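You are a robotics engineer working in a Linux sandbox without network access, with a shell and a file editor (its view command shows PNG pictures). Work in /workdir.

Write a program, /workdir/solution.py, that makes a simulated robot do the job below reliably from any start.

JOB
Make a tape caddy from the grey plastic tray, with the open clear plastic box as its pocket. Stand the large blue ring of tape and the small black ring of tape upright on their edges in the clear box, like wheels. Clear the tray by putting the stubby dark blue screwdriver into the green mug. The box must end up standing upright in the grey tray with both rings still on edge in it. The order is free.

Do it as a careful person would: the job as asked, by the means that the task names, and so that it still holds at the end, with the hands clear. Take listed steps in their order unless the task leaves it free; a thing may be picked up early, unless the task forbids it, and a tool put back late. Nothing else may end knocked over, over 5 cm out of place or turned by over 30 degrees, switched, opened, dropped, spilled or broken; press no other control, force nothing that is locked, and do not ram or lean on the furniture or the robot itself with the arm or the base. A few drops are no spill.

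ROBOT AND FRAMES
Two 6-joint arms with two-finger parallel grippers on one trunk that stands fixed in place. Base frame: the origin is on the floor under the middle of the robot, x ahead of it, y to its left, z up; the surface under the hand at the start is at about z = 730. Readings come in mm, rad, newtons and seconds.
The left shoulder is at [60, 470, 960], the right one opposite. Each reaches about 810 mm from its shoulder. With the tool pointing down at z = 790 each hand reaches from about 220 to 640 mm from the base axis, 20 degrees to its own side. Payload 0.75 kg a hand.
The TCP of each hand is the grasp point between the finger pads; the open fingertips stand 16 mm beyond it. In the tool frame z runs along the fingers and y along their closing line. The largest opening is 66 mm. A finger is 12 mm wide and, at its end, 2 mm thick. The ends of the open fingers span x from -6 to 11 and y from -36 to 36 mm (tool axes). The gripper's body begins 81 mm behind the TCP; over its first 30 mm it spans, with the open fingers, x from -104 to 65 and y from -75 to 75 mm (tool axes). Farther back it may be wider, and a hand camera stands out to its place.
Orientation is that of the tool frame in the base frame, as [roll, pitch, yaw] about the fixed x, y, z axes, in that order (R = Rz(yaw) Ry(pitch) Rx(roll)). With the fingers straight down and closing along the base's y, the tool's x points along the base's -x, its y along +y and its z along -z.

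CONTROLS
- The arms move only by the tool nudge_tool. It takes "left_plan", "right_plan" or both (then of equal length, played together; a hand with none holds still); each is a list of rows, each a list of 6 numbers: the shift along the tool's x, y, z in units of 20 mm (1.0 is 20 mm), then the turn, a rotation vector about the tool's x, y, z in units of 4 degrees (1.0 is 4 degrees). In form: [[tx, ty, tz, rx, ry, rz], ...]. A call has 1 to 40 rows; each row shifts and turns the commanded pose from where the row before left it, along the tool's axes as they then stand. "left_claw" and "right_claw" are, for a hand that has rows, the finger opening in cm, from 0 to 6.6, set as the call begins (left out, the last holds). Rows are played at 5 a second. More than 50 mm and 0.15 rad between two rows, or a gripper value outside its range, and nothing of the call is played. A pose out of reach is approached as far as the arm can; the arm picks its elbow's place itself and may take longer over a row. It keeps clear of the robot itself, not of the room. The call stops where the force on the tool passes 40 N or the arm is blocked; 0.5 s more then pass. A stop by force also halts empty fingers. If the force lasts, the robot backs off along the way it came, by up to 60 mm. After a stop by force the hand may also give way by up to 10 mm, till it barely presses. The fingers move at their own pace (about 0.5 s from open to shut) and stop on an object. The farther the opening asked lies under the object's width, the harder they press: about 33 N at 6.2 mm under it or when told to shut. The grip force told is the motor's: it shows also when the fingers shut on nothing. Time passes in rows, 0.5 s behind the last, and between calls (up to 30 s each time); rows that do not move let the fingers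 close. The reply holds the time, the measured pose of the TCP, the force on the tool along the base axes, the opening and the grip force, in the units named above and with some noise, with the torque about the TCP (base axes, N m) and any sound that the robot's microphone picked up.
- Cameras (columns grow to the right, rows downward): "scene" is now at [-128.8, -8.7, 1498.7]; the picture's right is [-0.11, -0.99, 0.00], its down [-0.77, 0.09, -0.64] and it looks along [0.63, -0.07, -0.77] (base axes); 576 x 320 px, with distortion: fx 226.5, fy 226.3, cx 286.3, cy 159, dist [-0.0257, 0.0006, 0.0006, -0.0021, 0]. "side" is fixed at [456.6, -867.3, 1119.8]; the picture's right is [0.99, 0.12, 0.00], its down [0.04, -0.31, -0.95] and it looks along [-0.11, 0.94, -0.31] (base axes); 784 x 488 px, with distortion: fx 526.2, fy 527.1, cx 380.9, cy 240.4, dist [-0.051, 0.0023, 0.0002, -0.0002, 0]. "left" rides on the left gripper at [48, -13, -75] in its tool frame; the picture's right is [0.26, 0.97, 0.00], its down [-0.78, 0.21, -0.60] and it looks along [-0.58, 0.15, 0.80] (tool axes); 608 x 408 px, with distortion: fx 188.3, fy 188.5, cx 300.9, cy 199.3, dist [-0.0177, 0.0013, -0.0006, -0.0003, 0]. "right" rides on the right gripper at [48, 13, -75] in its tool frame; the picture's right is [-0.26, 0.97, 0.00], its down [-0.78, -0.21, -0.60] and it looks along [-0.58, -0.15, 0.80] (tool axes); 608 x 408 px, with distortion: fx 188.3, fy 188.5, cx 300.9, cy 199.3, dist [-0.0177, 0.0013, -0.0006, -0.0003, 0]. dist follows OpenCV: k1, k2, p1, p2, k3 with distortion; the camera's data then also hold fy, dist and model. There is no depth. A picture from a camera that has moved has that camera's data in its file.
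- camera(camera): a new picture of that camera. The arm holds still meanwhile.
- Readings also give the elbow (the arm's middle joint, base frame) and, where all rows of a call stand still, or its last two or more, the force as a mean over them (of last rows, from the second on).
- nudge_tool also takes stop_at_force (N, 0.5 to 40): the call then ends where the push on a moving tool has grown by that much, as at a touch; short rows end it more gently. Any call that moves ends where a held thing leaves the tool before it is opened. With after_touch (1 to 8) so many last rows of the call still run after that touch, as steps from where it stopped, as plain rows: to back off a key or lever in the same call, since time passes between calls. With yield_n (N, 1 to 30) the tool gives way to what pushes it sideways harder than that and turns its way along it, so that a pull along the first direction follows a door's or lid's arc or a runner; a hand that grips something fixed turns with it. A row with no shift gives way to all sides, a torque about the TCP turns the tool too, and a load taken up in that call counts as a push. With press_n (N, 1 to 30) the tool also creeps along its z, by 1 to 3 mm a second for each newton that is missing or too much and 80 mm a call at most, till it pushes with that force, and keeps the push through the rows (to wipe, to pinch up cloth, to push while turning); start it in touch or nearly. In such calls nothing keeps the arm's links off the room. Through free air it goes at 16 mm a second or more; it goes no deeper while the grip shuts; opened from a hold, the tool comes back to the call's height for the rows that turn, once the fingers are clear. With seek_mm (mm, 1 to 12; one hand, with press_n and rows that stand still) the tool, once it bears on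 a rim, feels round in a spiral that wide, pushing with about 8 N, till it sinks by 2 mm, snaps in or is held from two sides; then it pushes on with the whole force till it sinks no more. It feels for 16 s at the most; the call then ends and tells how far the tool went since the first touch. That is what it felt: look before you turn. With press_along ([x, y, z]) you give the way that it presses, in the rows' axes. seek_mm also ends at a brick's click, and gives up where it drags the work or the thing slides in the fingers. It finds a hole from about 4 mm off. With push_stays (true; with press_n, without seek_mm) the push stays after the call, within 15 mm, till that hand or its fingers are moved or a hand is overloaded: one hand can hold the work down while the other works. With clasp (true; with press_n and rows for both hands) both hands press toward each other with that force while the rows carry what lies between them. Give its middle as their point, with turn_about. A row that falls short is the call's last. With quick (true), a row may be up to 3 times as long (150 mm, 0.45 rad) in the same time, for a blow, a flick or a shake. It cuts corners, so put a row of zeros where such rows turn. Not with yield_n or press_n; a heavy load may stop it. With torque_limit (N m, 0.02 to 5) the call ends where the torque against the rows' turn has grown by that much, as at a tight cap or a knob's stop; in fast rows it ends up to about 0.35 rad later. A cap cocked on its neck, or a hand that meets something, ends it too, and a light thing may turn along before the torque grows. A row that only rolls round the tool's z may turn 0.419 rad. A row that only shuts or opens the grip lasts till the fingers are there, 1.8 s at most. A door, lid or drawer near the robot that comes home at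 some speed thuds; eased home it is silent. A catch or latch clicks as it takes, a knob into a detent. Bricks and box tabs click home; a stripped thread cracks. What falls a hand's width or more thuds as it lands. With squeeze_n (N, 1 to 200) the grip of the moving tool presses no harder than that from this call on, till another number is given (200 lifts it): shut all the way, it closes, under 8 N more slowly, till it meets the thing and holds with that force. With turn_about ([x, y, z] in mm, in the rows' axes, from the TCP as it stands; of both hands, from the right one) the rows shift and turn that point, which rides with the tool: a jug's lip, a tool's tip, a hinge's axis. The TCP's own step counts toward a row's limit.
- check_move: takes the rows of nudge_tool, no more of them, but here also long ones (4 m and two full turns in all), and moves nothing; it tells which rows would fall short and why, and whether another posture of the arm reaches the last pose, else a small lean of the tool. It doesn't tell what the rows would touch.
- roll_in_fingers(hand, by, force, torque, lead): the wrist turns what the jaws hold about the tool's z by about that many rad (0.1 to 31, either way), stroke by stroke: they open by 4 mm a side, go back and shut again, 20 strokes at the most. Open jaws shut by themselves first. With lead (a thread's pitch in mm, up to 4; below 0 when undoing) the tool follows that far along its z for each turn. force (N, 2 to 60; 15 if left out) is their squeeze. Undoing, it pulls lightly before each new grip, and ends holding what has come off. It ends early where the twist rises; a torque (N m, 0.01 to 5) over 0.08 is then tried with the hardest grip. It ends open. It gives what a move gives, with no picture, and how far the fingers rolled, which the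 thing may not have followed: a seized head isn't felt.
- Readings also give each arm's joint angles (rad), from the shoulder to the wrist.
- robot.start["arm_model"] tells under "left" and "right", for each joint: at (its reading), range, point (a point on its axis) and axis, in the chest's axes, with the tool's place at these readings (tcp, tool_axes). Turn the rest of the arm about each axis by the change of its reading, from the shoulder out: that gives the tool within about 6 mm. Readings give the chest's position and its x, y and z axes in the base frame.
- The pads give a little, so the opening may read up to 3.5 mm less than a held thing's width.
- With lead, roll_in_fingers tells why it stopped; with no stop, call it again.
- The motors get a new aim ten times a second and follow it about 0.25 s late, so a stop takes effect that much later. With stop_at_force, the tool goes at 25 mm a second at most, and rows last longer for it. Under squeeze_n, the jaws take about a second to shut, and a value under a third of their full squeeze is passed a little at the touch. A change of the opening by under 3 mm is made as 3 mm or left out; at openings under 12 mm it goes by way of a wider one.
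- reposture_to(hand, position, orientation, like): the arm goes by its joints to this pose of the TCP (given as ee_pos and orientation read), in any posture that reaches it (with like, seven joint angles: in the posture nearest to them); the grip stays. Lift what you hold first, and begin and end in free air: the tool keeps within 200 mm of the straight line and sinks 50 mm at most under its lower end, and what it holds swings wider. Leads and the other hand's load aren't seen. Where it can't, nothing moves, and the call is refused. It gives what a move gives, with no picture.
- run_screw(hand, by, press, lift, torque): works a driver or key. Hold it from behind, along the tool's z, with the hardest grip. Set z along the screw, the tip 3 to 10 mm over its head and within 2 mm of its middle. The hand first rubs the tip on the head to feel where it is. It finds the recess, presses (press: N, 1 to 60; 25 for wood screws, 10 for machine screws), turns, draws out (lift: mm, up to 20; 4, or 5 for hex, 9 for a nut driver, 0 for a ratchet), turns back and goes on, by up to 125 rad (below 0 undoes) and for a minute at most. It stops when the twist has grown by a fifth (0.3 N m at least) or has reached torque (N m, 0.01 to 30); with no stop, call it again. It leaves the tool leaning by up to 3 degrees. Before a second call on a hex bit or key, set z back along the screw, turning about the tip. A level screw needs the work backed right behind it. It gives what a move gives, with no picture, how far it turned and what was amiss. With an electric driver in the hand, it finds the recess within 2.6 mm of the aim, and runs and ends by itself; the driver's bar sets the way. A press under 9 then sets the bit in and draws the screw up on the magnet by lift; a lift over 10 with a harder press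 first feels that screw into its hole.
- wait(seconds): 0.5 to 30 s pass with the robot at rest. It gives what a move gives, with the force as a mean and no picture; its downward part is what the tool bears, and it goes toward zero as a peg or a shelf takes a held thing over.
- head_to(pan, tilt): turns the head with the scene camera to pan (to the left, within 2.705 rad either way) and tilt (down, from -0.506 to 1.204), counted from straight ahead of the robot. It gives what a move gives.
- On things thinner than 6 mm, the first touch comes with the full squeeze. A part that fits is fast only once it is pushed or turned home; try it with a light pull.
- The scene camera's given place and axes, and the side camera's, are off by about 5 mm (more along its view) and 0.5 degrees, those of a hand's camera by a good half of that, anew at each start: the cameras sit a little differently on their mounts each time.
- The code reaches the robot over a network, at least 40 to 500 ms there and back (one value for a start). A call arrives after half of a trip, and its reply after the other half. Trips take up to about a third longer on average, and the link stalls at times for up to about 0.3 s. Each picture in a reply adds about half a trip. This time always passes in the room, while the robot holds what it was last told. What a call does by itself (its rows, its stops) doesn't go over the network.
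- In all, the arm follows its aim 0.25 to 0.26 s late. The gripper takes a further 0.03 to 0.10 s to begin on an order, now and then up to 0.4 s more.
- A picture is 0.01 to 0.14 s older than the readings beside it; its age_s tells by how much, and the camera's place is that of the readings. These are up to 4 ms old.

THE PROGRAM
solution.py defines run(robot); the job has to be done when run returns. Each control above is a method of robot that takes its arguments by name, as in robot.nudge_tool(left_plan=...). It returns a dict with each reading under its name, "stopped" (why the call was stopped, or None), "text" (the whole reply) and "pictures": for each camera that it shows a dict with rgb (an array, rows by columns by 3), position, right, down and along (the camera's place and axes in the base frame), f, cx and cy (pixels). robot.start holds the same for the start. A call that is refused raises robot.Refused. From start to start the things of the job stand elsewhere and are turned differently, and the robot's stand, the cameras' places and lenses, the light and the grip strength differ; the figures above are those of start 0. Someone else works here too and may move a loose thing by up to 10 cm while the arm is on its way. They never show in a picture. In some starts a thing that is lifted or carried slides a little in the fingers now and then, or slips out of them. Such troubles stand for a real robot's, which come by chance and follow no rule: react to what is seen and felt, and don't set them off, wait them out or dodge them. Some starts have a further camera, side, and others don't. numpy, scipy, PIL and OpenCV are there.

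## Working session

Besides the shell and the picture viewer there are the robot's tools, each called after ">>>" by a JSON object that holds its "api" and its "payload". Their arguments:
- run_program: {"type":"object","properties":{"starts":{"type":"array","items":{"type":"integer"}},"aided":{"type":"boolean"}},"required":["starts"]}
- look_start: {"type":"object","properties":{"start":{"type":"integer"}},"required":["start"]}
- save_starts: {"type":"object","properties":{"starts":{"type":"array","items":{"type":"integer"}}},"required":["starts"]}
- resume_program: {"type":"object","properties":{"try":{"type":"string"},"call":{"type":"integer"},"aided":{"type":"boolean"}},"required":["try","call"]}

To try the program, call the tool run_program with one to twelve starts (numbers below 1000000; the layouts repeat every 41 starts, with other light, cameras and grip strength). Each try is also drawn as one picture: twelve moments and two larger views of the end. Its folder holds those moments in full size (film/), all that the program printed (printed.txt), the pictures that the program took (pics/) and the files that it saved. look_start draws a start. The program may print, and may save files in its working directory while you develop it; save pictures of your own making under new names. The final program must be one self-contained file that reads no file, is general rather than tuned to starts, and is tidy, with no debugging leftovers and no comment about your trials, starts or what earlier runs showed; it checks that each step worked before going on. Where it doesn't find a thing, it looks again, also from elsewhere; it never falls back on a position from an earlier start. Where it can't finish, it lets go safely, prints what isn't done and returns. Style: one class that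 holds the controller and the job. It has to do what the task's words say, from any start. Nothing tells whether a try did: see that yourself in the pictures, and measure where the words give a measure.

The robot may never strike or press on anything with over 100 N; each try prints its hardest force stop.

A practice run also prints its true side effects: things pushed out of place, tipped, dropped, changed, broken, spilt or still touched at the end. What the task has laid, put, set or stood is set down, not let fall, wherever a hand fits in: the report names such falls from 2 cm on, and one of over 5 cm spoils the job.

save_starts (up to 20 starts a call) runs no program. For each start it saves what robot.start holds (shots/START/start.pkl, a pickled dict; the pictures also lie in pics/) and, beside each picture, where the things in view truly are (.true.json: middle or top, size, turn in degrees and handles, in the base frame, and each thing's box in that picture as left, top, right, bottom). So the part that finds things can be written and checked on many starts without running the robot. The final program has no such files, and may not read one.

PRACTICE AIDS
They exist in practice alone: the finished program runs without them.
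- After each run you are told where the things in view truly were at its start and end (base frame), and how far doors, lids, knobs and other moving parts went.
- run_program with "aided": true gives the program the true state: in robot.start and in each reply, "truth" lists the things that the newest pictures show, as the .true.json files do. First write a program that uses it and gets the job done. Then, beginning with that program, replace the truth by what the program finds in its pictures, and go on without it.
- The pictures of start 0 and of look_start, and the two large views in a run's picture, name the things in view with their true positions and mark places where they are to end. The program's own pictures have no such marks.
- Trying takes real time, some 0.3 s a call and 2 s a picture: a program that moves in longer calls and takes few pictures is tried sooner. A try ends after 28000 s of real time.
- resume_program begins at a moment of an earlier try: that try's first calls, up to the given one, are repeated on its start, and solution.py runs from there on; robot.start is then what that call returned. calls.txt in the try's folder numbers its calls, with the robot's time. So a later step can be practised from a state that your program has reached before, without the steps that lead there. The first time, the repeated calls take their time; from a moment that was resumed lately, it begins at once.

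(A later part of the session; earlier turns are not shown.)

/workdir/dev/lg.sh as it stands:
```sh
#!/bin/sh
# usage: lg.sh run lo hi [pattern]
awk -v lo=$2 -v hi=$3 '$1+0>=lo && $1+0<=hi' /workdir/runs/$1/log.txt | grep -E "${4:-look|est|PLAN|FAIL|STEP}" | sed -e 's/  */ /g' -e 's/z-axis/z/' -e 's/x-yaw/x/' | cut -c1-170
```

View /workdir/dev/m.png

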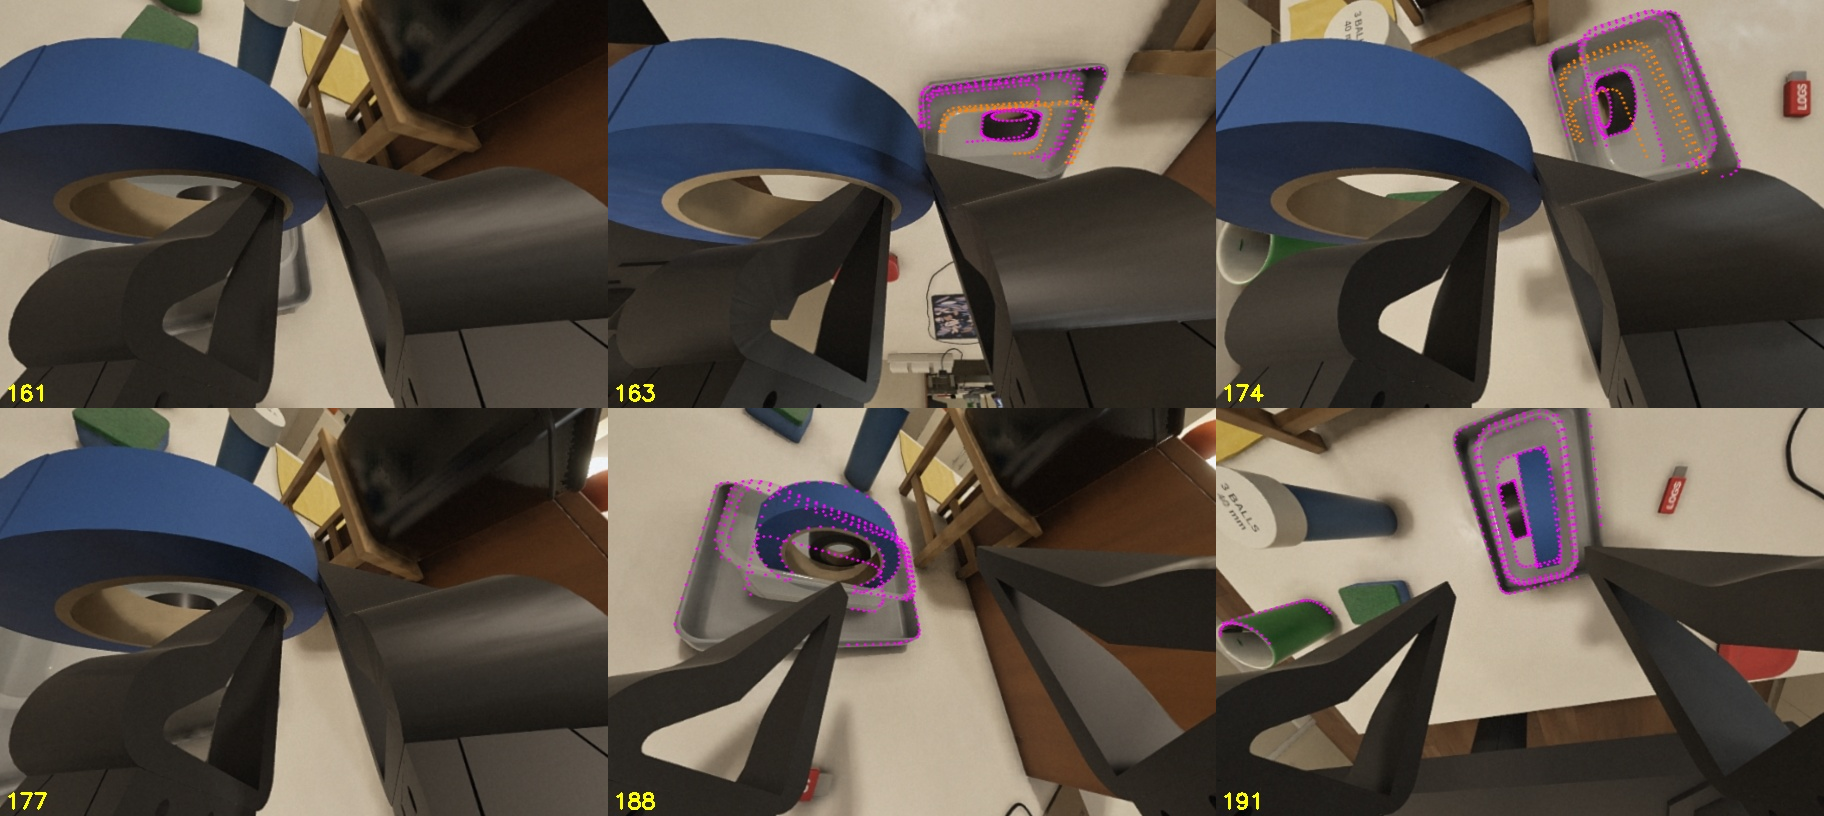

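```bash
cd /workdir/dev; ./lg.sh 012_start6 100 165 'PLAN|look|FAIL|est|STEP' | cut -c1-170 | tail -42; echo; ./lg.sh 012_start9 78 104 'PLAN|look|FAIL|est|STEP|fingers' | cut -c1-170
```

```text
103 look r ['box'] tra 0.90/0.9 mug~ 0.89/0.5 [box?45 0.64/0.9] box* 0.64/0.9
103 est [ 658.4 -199.3 734. ] z -116.9 0.0 x 0.7 | true [658.0, -198.0, 764.0] 0.0 0 [734.0, 795.0]
103 STEP black ring
103 PLAN black ring right table hold 2 cost 1.87 [ 533.6 -444.2 748. ] az-84 tilt34 xz0.6 cpu 36
105 look r ['bla'] bla* 0.98/1.0
105 est [ 534.2 -452. 739.5] z -136.9 0.0 x 16.0 | true [536.0, -449.0, 739.0] 75.0 0 [730.0, 749.0]
108 look r ['bla'] bla* 1.00/1.0
108 est [ 533.9 -452.1 739.6] z 179.9 0.0 x 13.3 | true [536.0, -449.0, 739.0] 75.0 0 [730.0, 749.0]
113 look r [] HELD 1.00/0.8 n1 rot[-0. -0.1 -0.1] sh[ 1.8 0.7 -0.9] w59.8
113 est [ 532.7 -453.1 776.3] z -120.6 0.3 x 95.6 | true [535.0, -450.0, 775.0] 75.0 0 [766.0, 785.0]
116 look r [] HELD 1.00/0.8 n1 rot[-0. 0.1 -0. ] sh[-0.1 0. 0.1] w59.8
116 est [ 559.3 -440.4 788.5] z 120.3 89.5 x -27.7 | true [561.0, -438.0, 787.0] -148.0 90 [747.0, 827.0]
122 look r ['bla'] bla* 0.97/0.6
122 est [ 563. -438.7 760.9] z 119.5 90.0 x -2.4 | true [565.0, -436.0, 760.0] -150.0 90 [722.0, 798.0]
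122 STEP black ring
122 PLAN black ring right final hold 0 cost 2.27 [ 555.4 -443. 787.8] az30 tilt12 xz0.2 cpu 41
124 look r ['bla'] bla* 0.97/1.0
124 est [ 563.2 -438.9 760.9] z 120.1 90.0 x 28.7 | true [565.0, -436.0, 760.0] -150.0 90 [722.0, 798.0]
126 look r ['bla'] bla* 0.98/1.0
126 est [ 563.1 -439.1 760.8] z 119.9 90.0 x 33.6 | true [565.0, -436.0, 760.0] -150.0 90 [722.0, 798.0]
131 look r [] HELD 1.00/0.6 n1 rot[-0.5 -1.3 0.1] sh[0.3 0.7 0.8] w18.2
131 est [ 564.4 -438.2 797. ] z 119.8 90.5 x 27.4 | true [567.0, -435.0, 796.0] -151.0 90 [758.0, 834.0]
135 look r ['box'] HELD 0.98/0.6 n1 rot[-0.1 -0.1 0.2] sh[ 0. -0.1 0.7] w18.2 tra 0.79/0.6 [box?45 0.79/0.5] box 0.79/0.5
135 est [ 657.9 -199.9 734.2] z -152.5 0.0 x 0.5 | true [658.0, -198.0, 764.0] 0.0 0 [734.0, 795.0]
135 est [ 655. -188.3 837.9] z 89.8 91.0 x -2.6 | true [655.0, -186.0, 837.0] 178.0 91 [795.0, 879.0]
136 PLACE FAILED something is in the way of the black ring
138 look r [] HELD 0.98/0.6 n1 rot[0.1 0.2 0.1] sh[-0.1 -0.1 0.2] w18.2 tra 0.99/0.6 box 0.84/0.5
138 est [ 657.4 -187.4 863.3] z 89.8 91.1 x -2.8 | true [657.0, -185.0, 862.0] 177.0 92 [820.0, 904.0]
140 look r ['box'] HELD 0.98/0.6 n1 rot[-0.1 -0. -0. ] sh[ 0.1 0. -0.2] w18.2 tra 0.96/0.6 box 0.85/0.5
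140 est [ 658.2 -200. 734.4] z 179.5 0.0 x 0.3 | true [658.0, -198.0, 764.0] 0.0 0 [734.0, 795.0]
140 est [ 657.5 -184.1 846.7] z 90.1 90.0 x 0.0 | true [658.0, -182.0, 846.0] 180.0 90 [804.0, 888.0]
150 PLACE FAILED something is in the way of the black ring
152 look r [] HELD 0.98/0.6 n1 rot[ 0.1 -0.5 -0.2] sh[ 0.3 0.1 -0.3] w18.2 tra 0.78/0.5 box 0.75/0.5
152 est [ 660.9 -181.8 815.3] z 90.3 89.8 x 0.8 | true [661.0, -180.0, 814.0] -180.0 90 [772.0, 856.0]
154 look r ['box'] HELD 1.00/0.5 n1 rot[ 0. -0.1 0.3] sh[-0.1 -0.2 0.5] w18.2 tra 0.93/0.6 box 0.86/0.5
154 est [ 658.3 -200. 734.5] z 173.0 0.1 x 0.1 | true [658.0, -198.0, 764.0] 0.0 0 [734.0, 795.0]
154 est [ 659. -182.8 850.1] z 90.1 89.5 x 1.2 | true [659.0, -181.0, 849.0] -179.0 90 [807.0, 891.0]
165 look r ['bla'] tra 0.91/0.8 bla* 0.97/1.0 box 0.82/0.9
165 est [ 665. -180.6 768.9] z 88.2 89.8 x -1.3 | true [665.0, -179.0, 768.0] 178.0 90 [730.0, 806.0]
165 STEP blue ring
165 PLAN blue ring right final hold 1 cost 3.23 [395.7 84. 752.4] az84 tilt32 xz-0.5 cpu 45

 78 look r ['box'] blu 0.98/1.0 bla 1.00/1.0 box* 0.83/0.7
 78 est [ 384.1 -269.2 730.1] z 8.6 0.1 x -78.3 | true [384.0, -266.0, 760.0] 102.0 0 [730.0, 791.0]
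 80 look r ['box'] blu 1.00/0.6 bla 0.99/1.0 [box?45 0.79/0.6] box* 0.80/0.6
 80 est [ 383.3 -268.5 730.1] z 2.8 0.0 x -78.3 | true [384.0, -266.0, 760.0] 102.0 0 [730.0, 791.0]
 84 fingers 0 4.0 [ 415.6 -230.5 780.2]
 86 look r [] HELD 0.89/0.4 n1 rot[ 1.1 -0.2 2. ] sh[ 1.8 1.3 -0.8] w4.0 bla 0.96/1.0
 86 est [ 383. -268.9 765.3] z -170.2 1.7 x 100.6 | true [383.0, -266.0, 794.0] 101.0 1 [762.0, 826.0]
 88 look r ['tra'] HELD 0.63/0.4 n1 rot[ 0.9 0.6 -0.9] sh[-1.4 0.4 -1.1] w4.0 tra 0.81/0.4
 88 est [ 663.3 -154.9 729.6] z 110.2 0.2 x -0.4 | true [661.0, -149.0, 734.0] -90.0 None None
 88 est [ 655.6 -155.4 776.7] z 29.7 0.7 x -174.1 | true [656.0, -150.0, 803.0] -175.0 1 [770.0, 836.0]
 88 PLACE FAILED there is no way to set the box down
 90 look r [] HELD 0.64/0.4 n1 rot[0. 0. 0.9] sh[ 0.2 -0.1 -0.3] w4.0 tra 0.86/0.6
 90 est [ 656.9 -154.1 815.6] z -61.8 0.8 x -175.1 | true [658.0, -149.0, 842.0] -175.0 1 [810.0, 874.0]
 90 PLACE FAILED there is no way to set the box down
 92 look r [] HELD 0.71/0.4 n43 rot[-0.2 0.1 -0.3] sh[-1.3 -0.2 -0.6] w4.0 tra 0.81/0.5
 92 est [ 656.2 -154.7 850.8] z -87.7 0.5 x -175.1 | true [658.0, -149.0, 877.0] -175.0 1 [845.0, 909.0]
 92 PLACE FAILED there is no way to set the box down
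 94 look r [] HELD 0.67/0.4 n1 rot[-0.4 -0.2 0.2] sh[ 0.7 -0.1 1.1] w4.0 tra 0.75/0.5
 94 est [ 655.5 -155.4 881.9] z -20.5 0.5 x -175.6 | true [656.0, -150.0, 908.0] -176.0 1 [876.0, 940.0]
 96 look r [] HELD 0.77/0.4 n1 rot[ 0. -0.4 -0.3] sh[ 2.1 -0.2 1.7] w4.0
 96 est [ 640.3 -459.3 756.7] z -49.5 0.9 x 150.1 | true [641.0, -454.0, 786.0] 150.0 1 [754.0, 817.0]
100 fingers 24 24.0 [ 632.5 -408.8 777.7]
103 look r ['box'] bla 0.99/1.0 [box?45 0.56/0.8] box* 0.77/0.7
103 est [ 639.9 -458.8 730.2] z 100.8 0.1 x 149.6 | true [640.0, -453.0, 764.0] 150.0 2 [731.0, 797.0]
103 STEP box
103 PLAN box right final hold 0 cost 1.68 [ 593.9 -477.2 781.6] az-2 tilt21 xz0.3 cpu 32
```

```bash
cd /workdir/dev; ./lg.sh 012_start6 132 164 'glide|travel|FAIL|fingers' | cut -c1-150; tail -3 ../runs/012_start6/log.txt;  echo; ./lg.sh 012_start9 85 88 'glide|travel|FAIL|fingers' | cut -c1-150; echo;  ./lg.sh 012_start3 150 178 'glide|travel|FAIL|fingers|look|est' | cut -c1-150
```

```text
134 travel r [ 644.1 -183.5 873.1] az2 tilt25 xz0.4 err [ -3.2 -5.1 -10.4] q [ 30 64 35 -14 58 -144] rows 96 w 18.2
136 glide r [ 643.3 -184.2 859.9] az2 tilt25 xz0.4 err [-2.4 -2.6 -6.5] [-1.2 -0.8 -0. ] n1 F [1.4 0.6 5.6] w 18.2
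136 PLACE FAILED something is in the way of the black ring
137 glide r [ 640.8 -186.8 888.5] az-1 tilt25 xz0.4 err [ 2.4 -0.8 -0.4] [-0.3 0.2 0.1] n1 F [ 3.7 1.5 -8.7] w 18.2
139 travel r [ 643.7 -184.4 874.3] az1 tilt25 xz0.4 err [-0.5 -0.4 -2.6] q [ 30 64 35 -14 58 -144] rows 3 w 18.2
144 glide r [ 643.6 -184.3 860.1] az1 tilt25 xz0.4 err [ 0. -0.9 -3.5] [-0.1 -0.2 -0.1] n4 F [-10.7 -6.2 1.5] w 18.2
147 glide r [ 643.6 -184.3 842.1] az1 tilt25 xz0.4 err [ 0.6 0.6 -0.4] [0. 0.1 0.1] n3 F [4.5 2.6 4.8] w 18.2
148 glide r [ 643.6 -184.3 822.1] az1 tilt25 xz0.4 err [-0.2 -0.3 -0.2] [0.1 0.1 0.1] n1 F [3.7 2.8 5.7] w 18.2
150 glide r [ 643.6 -184.3 800.1] az1 tilt25 xz0.4 err [2.7 2.3 6.2] [0.4 0.6 0.2] n2 F [-5.5 -3.5 -6.6] w 18.2
150 PLACE FAILED something is in the way of the black ring
151 glide r [ 646.3 -182. 841.3] az2 tilt26 xz0.4 err [ 0.1 -0.7 -1.5] [-0.2 -0.2 0.1] n1 F [ 1.1 -1.5 -9.4] w 18.2
153 travel r [ 643.5 -184.1 873.7] az1 tilt26 xz0.4 err [0.9 0.2 1.2] q [ 30 63 35 -14 58 -144] rows 4 w 18.2
157 glide r [ 643.5 -184.2 860.3] az1 tilt26 xz0.4 err [-0.4 -0.1 -1.3] [-0.1 -0.1 0.1] n3 F [-15.8 -8.1 0.8] w 18.2
158 glide r [ 643.5 -184.2 842.3] az1 tilt26 xz0.4 err [ 0.6 -1.1 0.7] [-0.1 0. 0. ] n1 F [5.2 2.7 4.9] w 18.2
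159 glide r [ 643.5 -184.2 822.3] az1 tilt26 xz0.4 err [-0.4 0.1 1.3] [-0.2 0.2 0.3] n1 F [4.2 2. 5.5] w 18.2
160 glide r [ 643.5 -184.2 800.3] az1 tilt26 xz0.4 err [-0.4 -0.7 -0.7] [-0. -0.2 0.1] n1 F [-2.2 -1.1 4.8] w 18.2
161 glide r [ 643.5 -184.2 792.3] az1 tilt26 xz0.4 err [0.4 0.1 1.9] [ 0.1 -0. 0.2] n1 F [-3.8 -2.1 7.1] w 18.2
162 fingers 28 28.1 [ 642.8 -184.8 789.5]
163 glide r [ 642.8 -184.8 849.5] az1 tilt26 xz0.4 err [ 0.2 0.2 -0. ] [ 0.3 0.4 -0. ] n1 F [ 3.7 1.7 -8.2] w 28.1
164 glide r [ 629.8 -185. 896.6] az1 tilt26 xz0.4 err [-0.7 1.3 -1.3] [ 0.3 0.1 -0.1] n1 F [26. 14.8 -2.9] w 66.0
208 right [-0.4  0.  -0.1  0.1  1.6 -2.1] [ 0.2 -1.   1.7] [-4.8  1.7  3.1] bias [[-0.19, -0.34, -0.57, -0.32, 0.25, -0.15], [0.13, 0.4, -0.29, 0.01, -0.17, 0.49]]
208 left [-0.6 -0.1  0.1  1.4  0.5 -0.4] [0.5 0.7 0.8] [-1.9 -2.5  2.3] bias [[-0.63, 0.03, -0.39, 1.04, 0.21, -0.02], [-0.17, 0.21, -0.15, 1.05, 0.3, -0.73]]
208 cpu 52 clock 471.4

 85 glide r [ 415.6 -230.5 815.2] az-93 tilt36 xz0.6 err [-1. 0.3 -0.5] [-0.2 -0.3 0.2] n1 F [ 0.2 0. -10.2] w 4.0
 87 travel r [ 622.3 -117.1 831.8] az-12 tilt36 xz0.5 err [-0.7 -0.5 -5.7] q [ 39 74 26 -27 60 -138] rows 31 w 4.0
 88 PLACE FAILED there is no way to set the box down

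150 look r ['bla'] bla* 0.96/1.0
150 est [ 521.5 -378.3 760.9] z 119.3 89.9 x -126.5 | true [518.0, -380.0, 761.0] 29.0 90 [717.0, 805.0]
151 glide r [ 509.1 -385.2 813.2] az29 tilt12 xz0.2 err [-0.4 0.7 -0.8] [ 0.4 -0.1 0. ] n1 F [-14.7 -4.3 4.8] w 66.1
152 glide r [ 513.8 -382.6 787.8] az29 tilt12 xz0.2 err [0.4 1.2 0.7] [0.1 0.2 0.1] n1 F [-14.8 -2.8 6.1] w 66.1
153 fingers 0 18.3 [ 514.9 -380.2 788.8]
154 glide r [ 514.9 -380.2 823.8] az30 tilt12 xz0.2 err [-1.7 0.7 -2.1] [ 0.4 -0.3 0. ] n1 F [ -3.2 -0.4 -11.5] w 18.3
155 look r [] HELD 1.00/0.5 n1 rot[-2.2 1. -0.5] sh[ 1.5 0. -1. ] w18.3
155 est [ 520.1 -375.8 795.8] z 119.1 91.6 x 22.0 | true [517.0, -378.0, 795.0] 27.0 92 [751.0, 839.0]
158 travel r [ 594.9 -129.8 873.4] az5 tilt23 xz0.4 err [ 0.4 -2. -0.1] q [ 37 62 37 -17 63 -135] rows 96 w 18.3
159 look r ['box'] HELD 0.98/0.5 n1 rot[2. 2.1 0.2] sh[0.8 0.1 5.4] w18.3 tra 0.97/0.6 blu 0.99/0.6 box 0.80/0.5
159 est [ 607.4 -146. 734.1] z -150.1 0.0 x -1.5 | true [605.0, -149.0, 764.0] -1.0 0 [734.0, 795.0]
159 est [ 611.3 -131.3 844.7] z 88.8 88.5 x 1.8 | true [610.0, -134.0, 844.0] -1.0 89 [800.0, 887.0]
163 glide r [ 592. -130.3 864.4] az-1 tilt21 xz0.4 err [-2.8 -3.1 -5.5] [-0.9 -0.6 0.4] n4 F [-16.1 -11.9 0.9] w 18.3
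163 PLACE FAILED something is in the way of the black ring
164 glide r [ 589.3 -133.4 894. ] az-3 tilt20 xz0.3 err [-0.2 0.5 3.9] [ 0.4 0.1 -0.1] n1 F [13.2 10.4 -5.6] w 18.3
165 look r [] HELD 0.98/0.5 n1 rot[0. 0.7 0.1] sh[-0.3 -0.1 0.1] w18.3 tra 0.92/0.6 blu 1.00/0.6 box 0.82/0.5
165 est [ 603.4 -133. 868.4] z 87.9 90.1 x -2.2 | true [602.0, -136.0, 868.0] -2.0 90 [824.0, 911.0]
166 travel r [ 592.2 -130.4 878.7] az-1 tilt20 xz0.3 err [-0.4 0. -0.2] q [ 37 65 30 -16 70 -138] rows 3 w 18.3
167 look r ['box'] HELD 0.98/0.5 n1 rot[-0.1 0.8 0.1] sh[-0.3 -0.1 0.1] w18.3 tra 0.96/0.6 blu 1.00/0.6 [box?45 0.73/0.5] box 0.73/0.5
167 est [ 607.3 -146.1 734.2] z -174.6 0.0 x -1.1 | true [605.0, -149.0, 764.0] -1.0 0 [734.0, 795.0]
167 est [ 606. -130.4 848.6] z 89.0 90.1 x -1.2 | true [605.0, -134.0, 848.0] -1.0 90 [805.0, 892.0]
168 glide r [ 592.5 -130.6 865.1] az-0 tilt19 xz0.3 err [ 0.4 -0.4 0.4] [ 0.1 0.2 -0. ] n1 F [-4.5 -3.3 3.6] w 18.3
170 glide r [ 592.5 -130.6 847.1] az-0 tilt19 xz0.3 err [-0.5 -0.5 -0.7] [-0.1 -0.2 -0.1] n2 F [-1.6 -1.8 -9.1] w 18.3
171 glide r [ 592.5 -130.6 827.1] az-0 tilt19 xz0.3 err [-0.6 -0.3 -1.8] [-0.1 -0.2 0. ] n1 F [1.8 1.7 5.1] w 18.3
172 glide r [ 592.5 -130.6 805.1] az-0 tilt19 xz0.3 err [-0.2 0.1 -0.6] [-0.1 -0.2 0.1] n1 F [3.2 2.3 5.3] w 18.3
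173 glide r [ 592.5 -130.6 797.1] az-0 tilt19 xz0.3 err [1.5 0.7 1.6] [ 0.2 0.5 -0.4] n1 F [13.6 9.8 8.2] w 18.3
174 fingers 28 28.1 [ 594.4 -130.1 798.7]
175 glide r [ 594.4 -130.1 858.7] az-1 tilt20 xz0.3 err [0.7 0.4 0.3] [-0. 0.2 -0.1] n1 F [-3.5 -2.1 -9. ] w 28.1
176 glide r [ 584.1 -130. 906.9] az-1 tilt20 xz0.3 err [-0.2 -0.3 1.1] [0.2 0.1 0.2] n1 F [ 1.3 -1.1 -7.9] w 66.1
177 look r ['bla'] tra 0.85/0.8 blu 0.99/1.0 (bla 0.39/1.0) [bla?45 0.97/1.0] bla* 0.97/1.0 box 0.71/0.8
177 est [ 640.3 -129.5 768.9] z -91.3 90.1 x 103.0 | true [638.0, -133.0, 769.0] 178.0 90 [735.0, 803.0]
178 travel r [ 381.7 -108.4 832.9] az144 tilt32 xz-0.5 err [-0.2 -0.2 -1.2] q [ 37 53 65 29 76 -119] rows 14 w 66.1
```

```bash
cd /workdir/dev; ./lg.sh 012_start3 32 56 'PLAN|look|FAIL|est|fingers' | cut -c1-150; grep -E '^ *(35|50) ' ../runs/012_start3/calls.txt | cut -c1-200; echo; ./lg.sh 012_start5 52 72 'PLAN|look|FAIL|est|fingers|travel' | cut -c1-170
```

```text
 34 fingers 0 5.2 [ 586.8 -147.4 758. ]
 35 PLACE FAILED the screwdriver slipped out of the fingers
 35 FAILED the screwdriver slipped out of the fingers
 39 look r ['scr'] tra 1.00/0.9 mug~ 0.91/0.4 scr* 0.93/1.0 box 0.62/0.8
 39 est [ 594. -148.3 750.5] z 1.7 90.0 x -87.8 | true [591.0, -150.0, 750.0] 178.0 22 [728.0, 773.0]
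 39 PLAN screwdriver right table hold 0 cost 3.20 [ 613.5 -147.7 754.7] az2 tilt28 xz0.5 cpu 23
 41 look r ['scr'] tra 0.87/0.6 blu 1.00/0.9 scr* 0.97/1.0
 41 est [ 593.9 -148.1 750.5] z 0.8 90.0 x -88.8 | true [591.0, -150.0, 750.0] 178.0 22 [728.0, 773.0]
 44 look r ['scr'] tra 0.86/0.5 scr* 0.82/1.0
 44 est [ 592.8 -147.9 750.5] z 1.3 90.0 x -88.3 | true [591.0, -150.0, 750.0] 178.0 22 [728.0, 773.0]
 47 fingers 0 33.9 [ 613.5 -146.8 754.5]
 49 look r [] HELD 0.45/0.8 n43 rot[-0. 0. 0.] sh[-0. 0. -0.] w35.1 tra 0.97/0.4
 49 est [ 591.7 -148.2 784.4] z 1.4 90.1 x 135.1 | true [601.0, -153.0, 751.0] -179.0 1 [733.0, 769.0]
 50 PLACE FAILED the screwdriver slipped out of the fingers
 50 FAILED the screwdriver slipped out of the fingers
 54 look r ['scr'] tra 0.95/0.8 blu~ 1.00/1.0 bla 1.00/1.0 scr* 0.91/1.0
 54 est [ 603.6 -151. 750.5] z 3.4 90.0 x -86.2 | true [600.0, -153.0, 750.0] -179.0 0 [734.0, 767.0]
 54 PLAN screwdriver right table hold 0 cost 4.26 [ 628.5 -150.7 757.4] az21 tilt30 xz-0.5 cpu 28
 56 look r ['scr'] tra 0.93/0.5 [scr?45 0.76/1.0] scr* 0.76/1.0
 56 est [ 602. -150.9 750.5] z 1.2 90.0 x 63.2 | true [600.0, -153.0, 750.0] -179.0 0 [734.0, 767.0]
35 104.1 s nudge_tool
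50 134.3 s nudge_tool

 55 fingers 0 5.3 [404.4 -89.9 752.4]
 57 look l [] HELD 0.40/0.2 n43 rot[-0. -0. -0.] sh[ 0. -0. -0.] w5.3
 57 est [ 420. -113.7 780.2] z -57.4 90.3 x 79.8 | true [422.0, -117.0, 781.0] 121.0 21 [759.0, 802.0]
 58 travel l [585.9 265. 926.6] az45 tilt34 xz0.6 err [-1.3 -1.6 -3.6] q [-32 52 49 32 75 96] rows 39 w 5.3
 59 look l ['mug'] HELD 0.38/0.2 n43 rot[-0. -0. -0.] sh[ 0. -0. -0.] w5.3 [mug?45 0.00/0.0] [mug?130 0.00/0.0] [mug?310 0.00/0.0]
 59 est [576.9 256. 730.1] z 104.2 0.0 x -2.3 | true [574.0, 236.0, 777.0] -94.0 0 [730.0, 825.0]
 59 est [579. 257. 895.3] z -135.8 152.9 x 45.1 | true [578.0, 253.0, 894.0] 40.0 65 [841.0, 946.0]
 60 travel l [506.2 156. 899.8] az-0 tilt45 xz0.7 err [-2.9 0.3 0.7] q [-45 38 85 55 38 95] rows 16 w 5.3
 61 look l ['mug'] HELD 0.75/0.3 n43 rot[ 1.2 -12.5 1.6] sh[11.7 1.2 2.3] w5.3 tra~ 0.98/1.0 bla~ 1.00/0.5 mug 0.87/1.0
 61 est [577.2 256.6 730. ] z 135.8 0.1 x 0.6 | true [574.0, 236.0, 777.0] -94.0 0 [730.0, 825.0]
 61 est [507.1 154.4 878.9] z 176.8 152.0 x 0.2 | true [500.0, 153.0, 870.0] -6.0 76 [818.0, 922.0]
 61 PLACE FAILED there is no way to set the screwdriver down
 63 look l [] HELD 0.79/0.2 n1 rot[-0.1 3.3 -2.8] sh[-4.3 -1.3 0.2] w5.3 tra~ 0.97/1.0 bla~ 0.94/1.0 mug 0.83/1.0 box~ 0.68/0.5
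 63 est [505.1 151.9 910.7] z -176.5 155.3 x 0.3 | true [499.0, 150.0, 905.0] -4.0 75 [854.0, 957.0]
 64 travel l [579.9 259.4 924.1] az44 tilt43 xz0.7 err [-0.8 -3.3 -5.9] q [-35 51 56 43 72 87] rows 14 w 5.3
 65 look l ['mug'] HELD 0.41/0.2 n43 rot[0. 0. 0.] sh[0. 0. 0.] w5.3 [mug?45 0.00/0.0] [mug?130 0.00/0.0] [mug?310 0.00/0.0]
 65 est [577.3 256.6 730. ] z 147.3 0.1 x 0.7 | true [574.0, 236.0, 777.0] -94.0 0 [730.0, 825.0]
 65 est [580.5 255.8 893.3] z -135.7 153.3 x 44.6 | true [576.0, 249.0, 888.0] 36.0 74 [836.0, 940.0]
 66 travel l [484.1 218.1 951. ] az120 tilt15 xz0.3 err [ 0.9 1.5 -2.3] q [-33 53 38 5 104 28] rows 24 w 5.3
 67 look l ['mug'] HELD 0.39/0.2 n43 rot[0. 0. 0.] sh[0. 0. 0.] w5.3 blu 0.99/0.8 mug 0.86/0.5
 67 est [577.1 256.6 730. ] z 142.5 0.1 x 1.1 | true [574.0, 236.0, 777.0] -94.0 0 [730.0, 825.0]
 67 est [490.5 211.1 925.8] z -58.8 126.0 x 122.3 | true [495.0, 202.0, 924.0] 118.0 49 [875.0, 974.0]
 68 travel l [579.7 259.4 924.1] az44 tilt43 xz0.7 err [ 0.6 -0.8 2.4] q [-35 51 55 44 73 87] rows 24 w 5.3
 69 look l ['mug'] HELD 0.37/0.2 n43 rot[0. 0. 0.] sh[0. 0. 0.] w5.3 [mug?45 0.00/0.0] [mug?130 0.00/0.0] [mug?310 0.00/0.0]
 69 est [577.1 256.6 730. ] z 142.5 0.1 x 1.1 | true [574.0, 236.0, 777.0] -94.0 0 [730.0, 825.0]
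 69 est [581.7 258.7 901.7] z -133.9 153.8 x 45.2 | true [577.0, 252.0, 897.0] 38.0 74 [844.0, 949.0]
```

```bash
cd /workdir/dev; ./lg.sh 012_start4 168 200 'look|FAIL|est|fingers|glide|travel' | cut -c1-170 | head -36
```

```text
168 fingers 0 16.3 [ 348.8 -105.1 752. ]
169 glide r [ 348.8 -105.1 787. ] az156 tilt32 xz-0.5 err [ 0.3 -1.6 -3.1] [-0.3 0.4 -0.1] n1 F [ 14.5 12.1 -10.6] w 16.3
170 look r [] HELD 0.97/0.6 n1 rot[ 2.4 -0.1 0.6] sh[ 2. 0.5 -3.5] w16.3
170 est [369.7 -66.2 777.5] z -132.1 1.4 x 154.2 | true [367.0, -65.0, 775.0] -14.0 1 [762.0, 789.0]
172 travel r [ 689.1 -222.5 907.8] az58 tilt71 xz0.6 err [ 0.5 0. -5.3] q [ 9 62 55 91 46 16] rows 66 w 16.3
173 look r ['box'] HELD 0.85/0.6 n1 rot[-0.1 0.7 -0. ] sh[0. 0.2 0.1] w16.3 [box?45 0.00/0.0] [box?130 0.00/0.0] [box?310 0.00/0.0]
173 est [ 659.9 -197.9 734.1] z 167.5 0.1 x -6.0 | true [652.0, -194.0, 764.0] -8.0 0 [734.0, 795.0]
173 est [ 659.6 -212.1 869.6] z -95.6 90.2 x -5.4 | true [655.0, -212.0, 867.0] 174.0 90 [790.0, 944.0]
174 travel r [ 578.6 -312.8 932.1] az100 tilt45 xz0.7 err [ 0.5 -0.5 -1.9] q [ 1 56 46 46 89 75] rows 19 w 16.3
175 look r ['box'] HELD 0.98/0.6 n1 rot[ 0.5 -0.4 -0.5] sh[ 0.6 -0.7 0.3] w16.3 tra 1.00/0.5 bla 1.00/1.0 [box?45 0.56/0.8] box 0.56/0.8
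175 est [ 659.4 -197.3 734.2] z 168.4 0.1 x -6.3 | true [652.0, -194.0, 764.0] -8.0 0 [734.0, 795.0]
175 est [ 532.5 -315.1 931.7] z -77.6 77.2 x -88.2 | true [529.0, -314.0, 930.0] 138.0 77 [865.0, 996.0]
176 travel r [ 688.8 -222.8 908. ] az57 tilt71 xz0.6 err [-1.2 -0.3 -0.1] q [ 9 61 57 94 45 14] rows 17 w 16.3
177 look r ['box'] HELD 0.86/0.6 n1 rot[-0.5 0. 0.2] sh[-0.6 0.4 -0.2] w16.3 [box?45 0.00/0.0] [box?130 0.00/0.0] [box?310 0.00/0.0]
177 est [ 659.4 -197.3 734.2] z 168.4 0.1 x -6.3 | true [652.0, -194.0, 764.0] -8.0 0 [734.0, 795.0]
177 est [ 657.8 -211.8 874.5] z -96.9 90.6 x -6.4 | true [654.0, -211.0, 872.0] 173.0 90 [795.0, 948.0]
179 glide r [ 688.4 -222.2 894. ] az57 tilt71 xz0.6 err [-2. -0.4 -7.2] [ 0.8 -0.3 0.3] n2 F [-19.7 -2.8 5.3] w 16.3
179 PLACE FAILED something is in the way of the blue ring
180 glide r [ 686.3 -222.6 921.7] az57 tilt70 xz0.6 err [-0.9 0.9 1.8] [-0. -0.1 -0.3] n1 F [11.5 1. -8.4] w 16.3
181 look r [] HELD 0.86/0.6 n1 rot[ 0. -0. -0.] sh[-0. 0.1 -0. ] w16.3
181 est [ 655.3 -211.4 890.3] z -96.2 89.2 x -6.9 | true [651.0, -210.0, 888.0] 173.0 89 [811.0, 965.0]
182 travel r [ 688.3 -222.2 907.9] az57 tilt71 xz0.6 err [0.1 0.7 3.8] q [ 9 61 56 92 46 15] rows 2 w 16.3
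183 look r ['box'] HELD 0.85/0.6 n1 rot[-0.1 0.1 0. ] sh[-0. 0. -0.1] w16.3 [box?45 0.00/0.0] [box?130 0.00/0.0] [box?310 0.00/0.0]
183 est [ 659.4 -197.3 734.2] z 168.4 0.1 x -6.3 | true [652.0, -194.0, 764.0] -8.0 0 [734.0, 795.0]
183 est [ 658.5 -211. 877.4] z -96.5 90.2 x -6.3 | true [654.0, -210.0, 875.0] 173.0 90 [798.0, 951.0]
185 travel r [588.6 -97.3 903.9] az-0 tilt45 xz0.7 err [ 2. -0.5 -0.2] q [ 43 57 50 -41 49 -115] rows 78 w 15.5
186 look r ['box'] HELD 1.00/0.6 n1 rot[-0.8 -5.7 0.3] sh[-0.6 -0.6 0.8] w15.5 tra 0.94/0.6 bla 1.00/0.7 [box?45 0.58/0.6] box 0.58/0.6
186 est [ 659.5 -196.8 734.1] z 168.1 0.1 x -6.4 | true [652.0, -194.0, 764.0] -8.0 0 [734.0, 795.0]
186 est [598.6 -51.7 902.4] z -179.5 71.5 x 177.2 | true [595.0, -51.0, 898.0] 36.0 70 [831.0, 966.0]
188 travel r [ 688.6 -222.5 908.5] az62 tilt74 xz0.6 err [1.6 0.1 0.2] q [ 8 65 50 90 53 18] rows 80 w 15.5
189 look r ['box'] HELD 0.88/0.6 n1 rot[ 0.3 -0.6 0. ] sh[-0.4 0.4 0.4] w15.5 [box?130 0.00/0.0] [box?310 0.00/0.0]
189 est [ 659.5 -196.8 734.1] z 168.1 0.1 x -6.4 | true [652.0, -194.0, 764.0] -8.0 0 [734.0, 795.0]
189 est [ 660.4 -211.2 874.8] z -96.8 89.4 x -7.4 | true [656.0, -210.0, 872.0] 172.0 89 [796.0, 948.0]
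190 glide r [ 688.1 -222.6 894.4] az63 tilt74 xz0.6 err [ 1.2 -0.3 -0.7] [-0. -0.3 0.8] n1 F [-6.3 0.9 4. ] w 15.5
192 glide r [ 688.1 -222.6 876.4] az63 tilt74 xz0.6 err [ 0.4 -0.4 0.7] [-0.2 -0. 0. ] n2 F [3.6 0.2 2.8] w 15.5
193 glide r [ 688.1 -222.6 856.4] az63 tilt74 xz0.6 err [ 0.3 -0.2 0.2] [ 0.1 -0.2 0. ] n1 F [-16. -2.3 5.7] w 15.5
```

```bash
cd /workdir/dev; cat > ../solution.py <<'EOF'
def show(robot,tag):
    r=robot.camera(camera='right')
    print(tag,[(t['centre'],t.get('yaw'),t.get('tilt')) for t in r['truth'] if t['name'] in('insulating tape',)], r.get('clock'))
def run(robot):
    show(robot,'before')
    r=robot.nudge_tool(right_plan=[[0]*6]*2,right_claw=2.8); print(r['right_ee_pos'],r['right_width'])
    for i in range(6): show(robot,i); robot.wait(seconds=0.5)
    robot.wait(seconds=5); show(robot,'late')
    r=robot.nudge_tool(right_plan=[[0.17,0,-0.47,0,0,0]]*6); print(r['right_ee_pos'],r['right_width'])
    for i in range(3): show(robot,i); robot.wait(seconds=0.5)
EOF
```

```text
(no output)
```

>>> {"api": "resume_program", "payload": {"try": "012_start3", "call": 173, "aided": true}}

```text
start 3: the program ran to its end; ended at 426 s after 23 calls; force stops 0; side effects: none; picture: runs/013_start3/film.png
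truly, at the start (base frame, mm): masking tape middle [367.0, -42.0, 742.0], turned -169.0 degrees; spares box top [385.0, -282.0, 734.0], turned -178.0 degrees; insulating tape middle [503.0, -388.0, 739.0], turned -114.0 degrees; stubby screwdriver middle [610.0, -150.0, 750.0], turned -180.0 degrees; mug middle [468.0, 299.0, 777.0], turned -22.0 degrees; spares box middle [385.0, -282.0, 760.0], turned -178.0 degrees; ball tray top [610.0, -150.0, 734.0], turned -90.0 degrees; lid middle [350.0, -450.0, 748.0], turned -180.0 degrees; usb stick middle [586.0, -325.0, 734.0], turned -110.0 degrees; sponge middle [545.0, 130.0, 746.0]; ball tube cap middle [660.0, 70.0, 868.0], turned -180.0 degrees; ball tray middle [610.0, -150.0, 746.0], turned -90.0 degrees; ball tube middle [660.0, 70.0, 797.0], turned -180.0 degrees
truly, at the end (base frame, mm): masking tape middle [367.0, -42.0, 742.0], turned -169.0 degrees; spares box top [605.0, -148.0, 738.0], turned -2.0 degrees; insulating tape middle [638.0, -133.0, 769.0], turned 178.0 degrees; stubby screwdriver middle [450.0, 312.0, 783.0], turned 88.0 degrees; mug middle [468.0, 299.0, 777.0], turned -22.0 degrees; spares box middle [605.0, -148.0, 764.0], turned -2.0 degrees; ball tray top [612.0, -150.0, 734.0], turned -90.0 degrees; ball tray middle [612.0, -150.0, 746.0], turned -90.0 degrees; usb stick middle [586.0, -325.0, 734.0], turned -110.0 degrees; ball tube middle [660.0, 70.0, 797.0], turned -180.0 degrees; ball tube cap middle [660.0, 70.0, 868.0], turned -180.0 degrees; wooden riser middle [817.0, 12.0, 809.0], turned -180.0 degrees; sponge middle [545.0, 130.0, 746.0]; plastic tub middle [817.0, 12.0, 956.0], turned -180.0 degrees; lid middle [350.0, -450.0, 748.0], turned -180.0 degrees; table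 tennis ball middle [942.0, -70.0, 1046.0], turned 44.0 degrees
truly, parts that move: space bar slides from 0 (shut) to 1 (open) mm: -0 at the start, -0 to -0 on the way, -0 at the end
before [([607.0, -133.0, 768.0], -1.0, 90)] None
[594.0, -131.4, 795.8] 28.1
0 [([638.0, -133.0, 769.0], 178.0, 90)] None
1 [([638.0, -133.0, 769.0], 178.0, 90)] None
2 [([638.0, -133.0, 769.0], 178.0, 90)] None
3 [([638.0, -133.0, 769.0], 178.0, 90)] None
4 [([638.0, -133.0, 769.0], 178.0, 90)] None
5 [([638.0, -133.0, 769.0], 178.0, 90)] None
late [([638.0, -133.0, 769.0], 178.0, 90)] None
[585.7, -135.7, 818.4] 28.1
0 [([638.0, -133.0, 769.0], 178.0, 90)] None
1 [([638.0, -133.0, 769.0], 178.0, 90)] None
2 [([638.0, -133.0, 769.0], 178.0, 90)] None
```

```bash
cd /workdir/dev; cat > ../solution.py <<'EOF'
def show(robot,tag):
    r=robot.camera(camera='right')
    print(tag,[(t['centre'],t.get('yaw'),t.get('tilt')) for t in r['truth'] if t['name'] in('insulating tape',)])
def run(robot):
    print(robot.start['right_ee_pos'])
    r=robot.nudge_tool(right_plan=[[0.34*.25,0,-.94*.25,0,0,0]]*2); print(r['right_ee_pos'],r['right_width'])
    show(robot,'before')
    r=robot.nudge_tool(right_plan=[[0]*6]*2,right_claw=2.8); print(r['right_ee_pos'],r['right_width'])
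    for i in range(2): show(robot,i); robot.wait(seconds=0.5)
EOF
```

```text
(no output)
```

>>> {"api": "resume_program", "payload": {"try": "012_start3", "call": 173, "aided": true}}

```text
start 3: the program ran to its end; ended at 410 s after 7 calls; force stops 0; side effects: none; picture: runs/014_start3/film.png
truly, at the start (base frame, mm): masking tape middle [367.0, -42.0, 742.0], turned -169.0 degrees; spares box top [385.0, -282.0, 734.0], turned -178.0 degrees; insulating tape middle [503.0, -388.0, 739.0], turned -114.0 degrees; stubby screwdriver middle [610.0, -150.0, 750.0], turned -180.0 degrees; mug middle [468.0, 299.0, 777.0], turned -22.0 degrees; spares box middle [385.0, -282.0, 760.0], turned -178.0 degrees; ball tray top [610.0, -150.0, 734.0], turned -90.0 degrees; lid middle [350.0, -450.0, 748.0], turned -180.0 degrees; usb stick middle [586.0, -325.0, 734.0], turned -110.0 degrees; sponge middle [545.0, 130.0, 746.0]; ball tube cap middle [660.0, 70.0, 868.0], turned -180.0 degrees; ball tray middle [610.0, -150.0, 746.0], turned -90.0 degrees; ball tube middle [660.0, 70.0, 797.0], turned -180.0 degrees
truly, at the end (base frame, mm): masking tape middle [367.0, -42.0, 742.0], turned -169.0 degrees; spares box top [605.0, -148.0, 738.0], turned -2.0 degrees; insulating tape middle [638.0, -133.0, 769.0], turned 178.0 degrees; stubby screwdriver middle [450.0, 312.0, 783.0], turned 88.0 degrees; mug middle [468.0, 299.0, 777.0], turned -22.0 degrees; spares box middle [605.0, -148.0, 764.0], turned -2.0 degrees; ball tray top [612.0, -150.0, 734.0], turned -90.0 degrees; ball tray middle [612.0, -150.0, 746.0], turned -90.0 degrees; usb stick middle [586.0, -325.0, 734.0], turned -110.0 degrees; ball tube middle [660.0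, 70.0, 797.0], turned -180.0 degrees; ball tube cap middle [660.0, 70.0, 868.0], turned -180.0 degrees; sponge middle [545.0, 130.0, 746.0]; wooden riser middle [817.0, 12.0, 809.0], turned -180.0 degrees; plastic tub middle [817.0, 12.0, 956.0], turned -180.0 degrees; lid middle [350.0, -450.0, 748.0], turned -180.0 degrees; table tennis ball middle [942.0, -70.0, 1046.0], turned 44.0 degrees
[593.5, -131.3, 795.6]
[593.4, -131.4, 795.6] 18.3
before [([607.0, -133.0, 768.0], -1.0, 90)]
[593.3, -130.9, 795.8] 28.1
0 [([638.0, -133.0, 769.0], 179.0, 90)]
1 [([638.0, -133.0, 769.0], 178.0, 90)]
```

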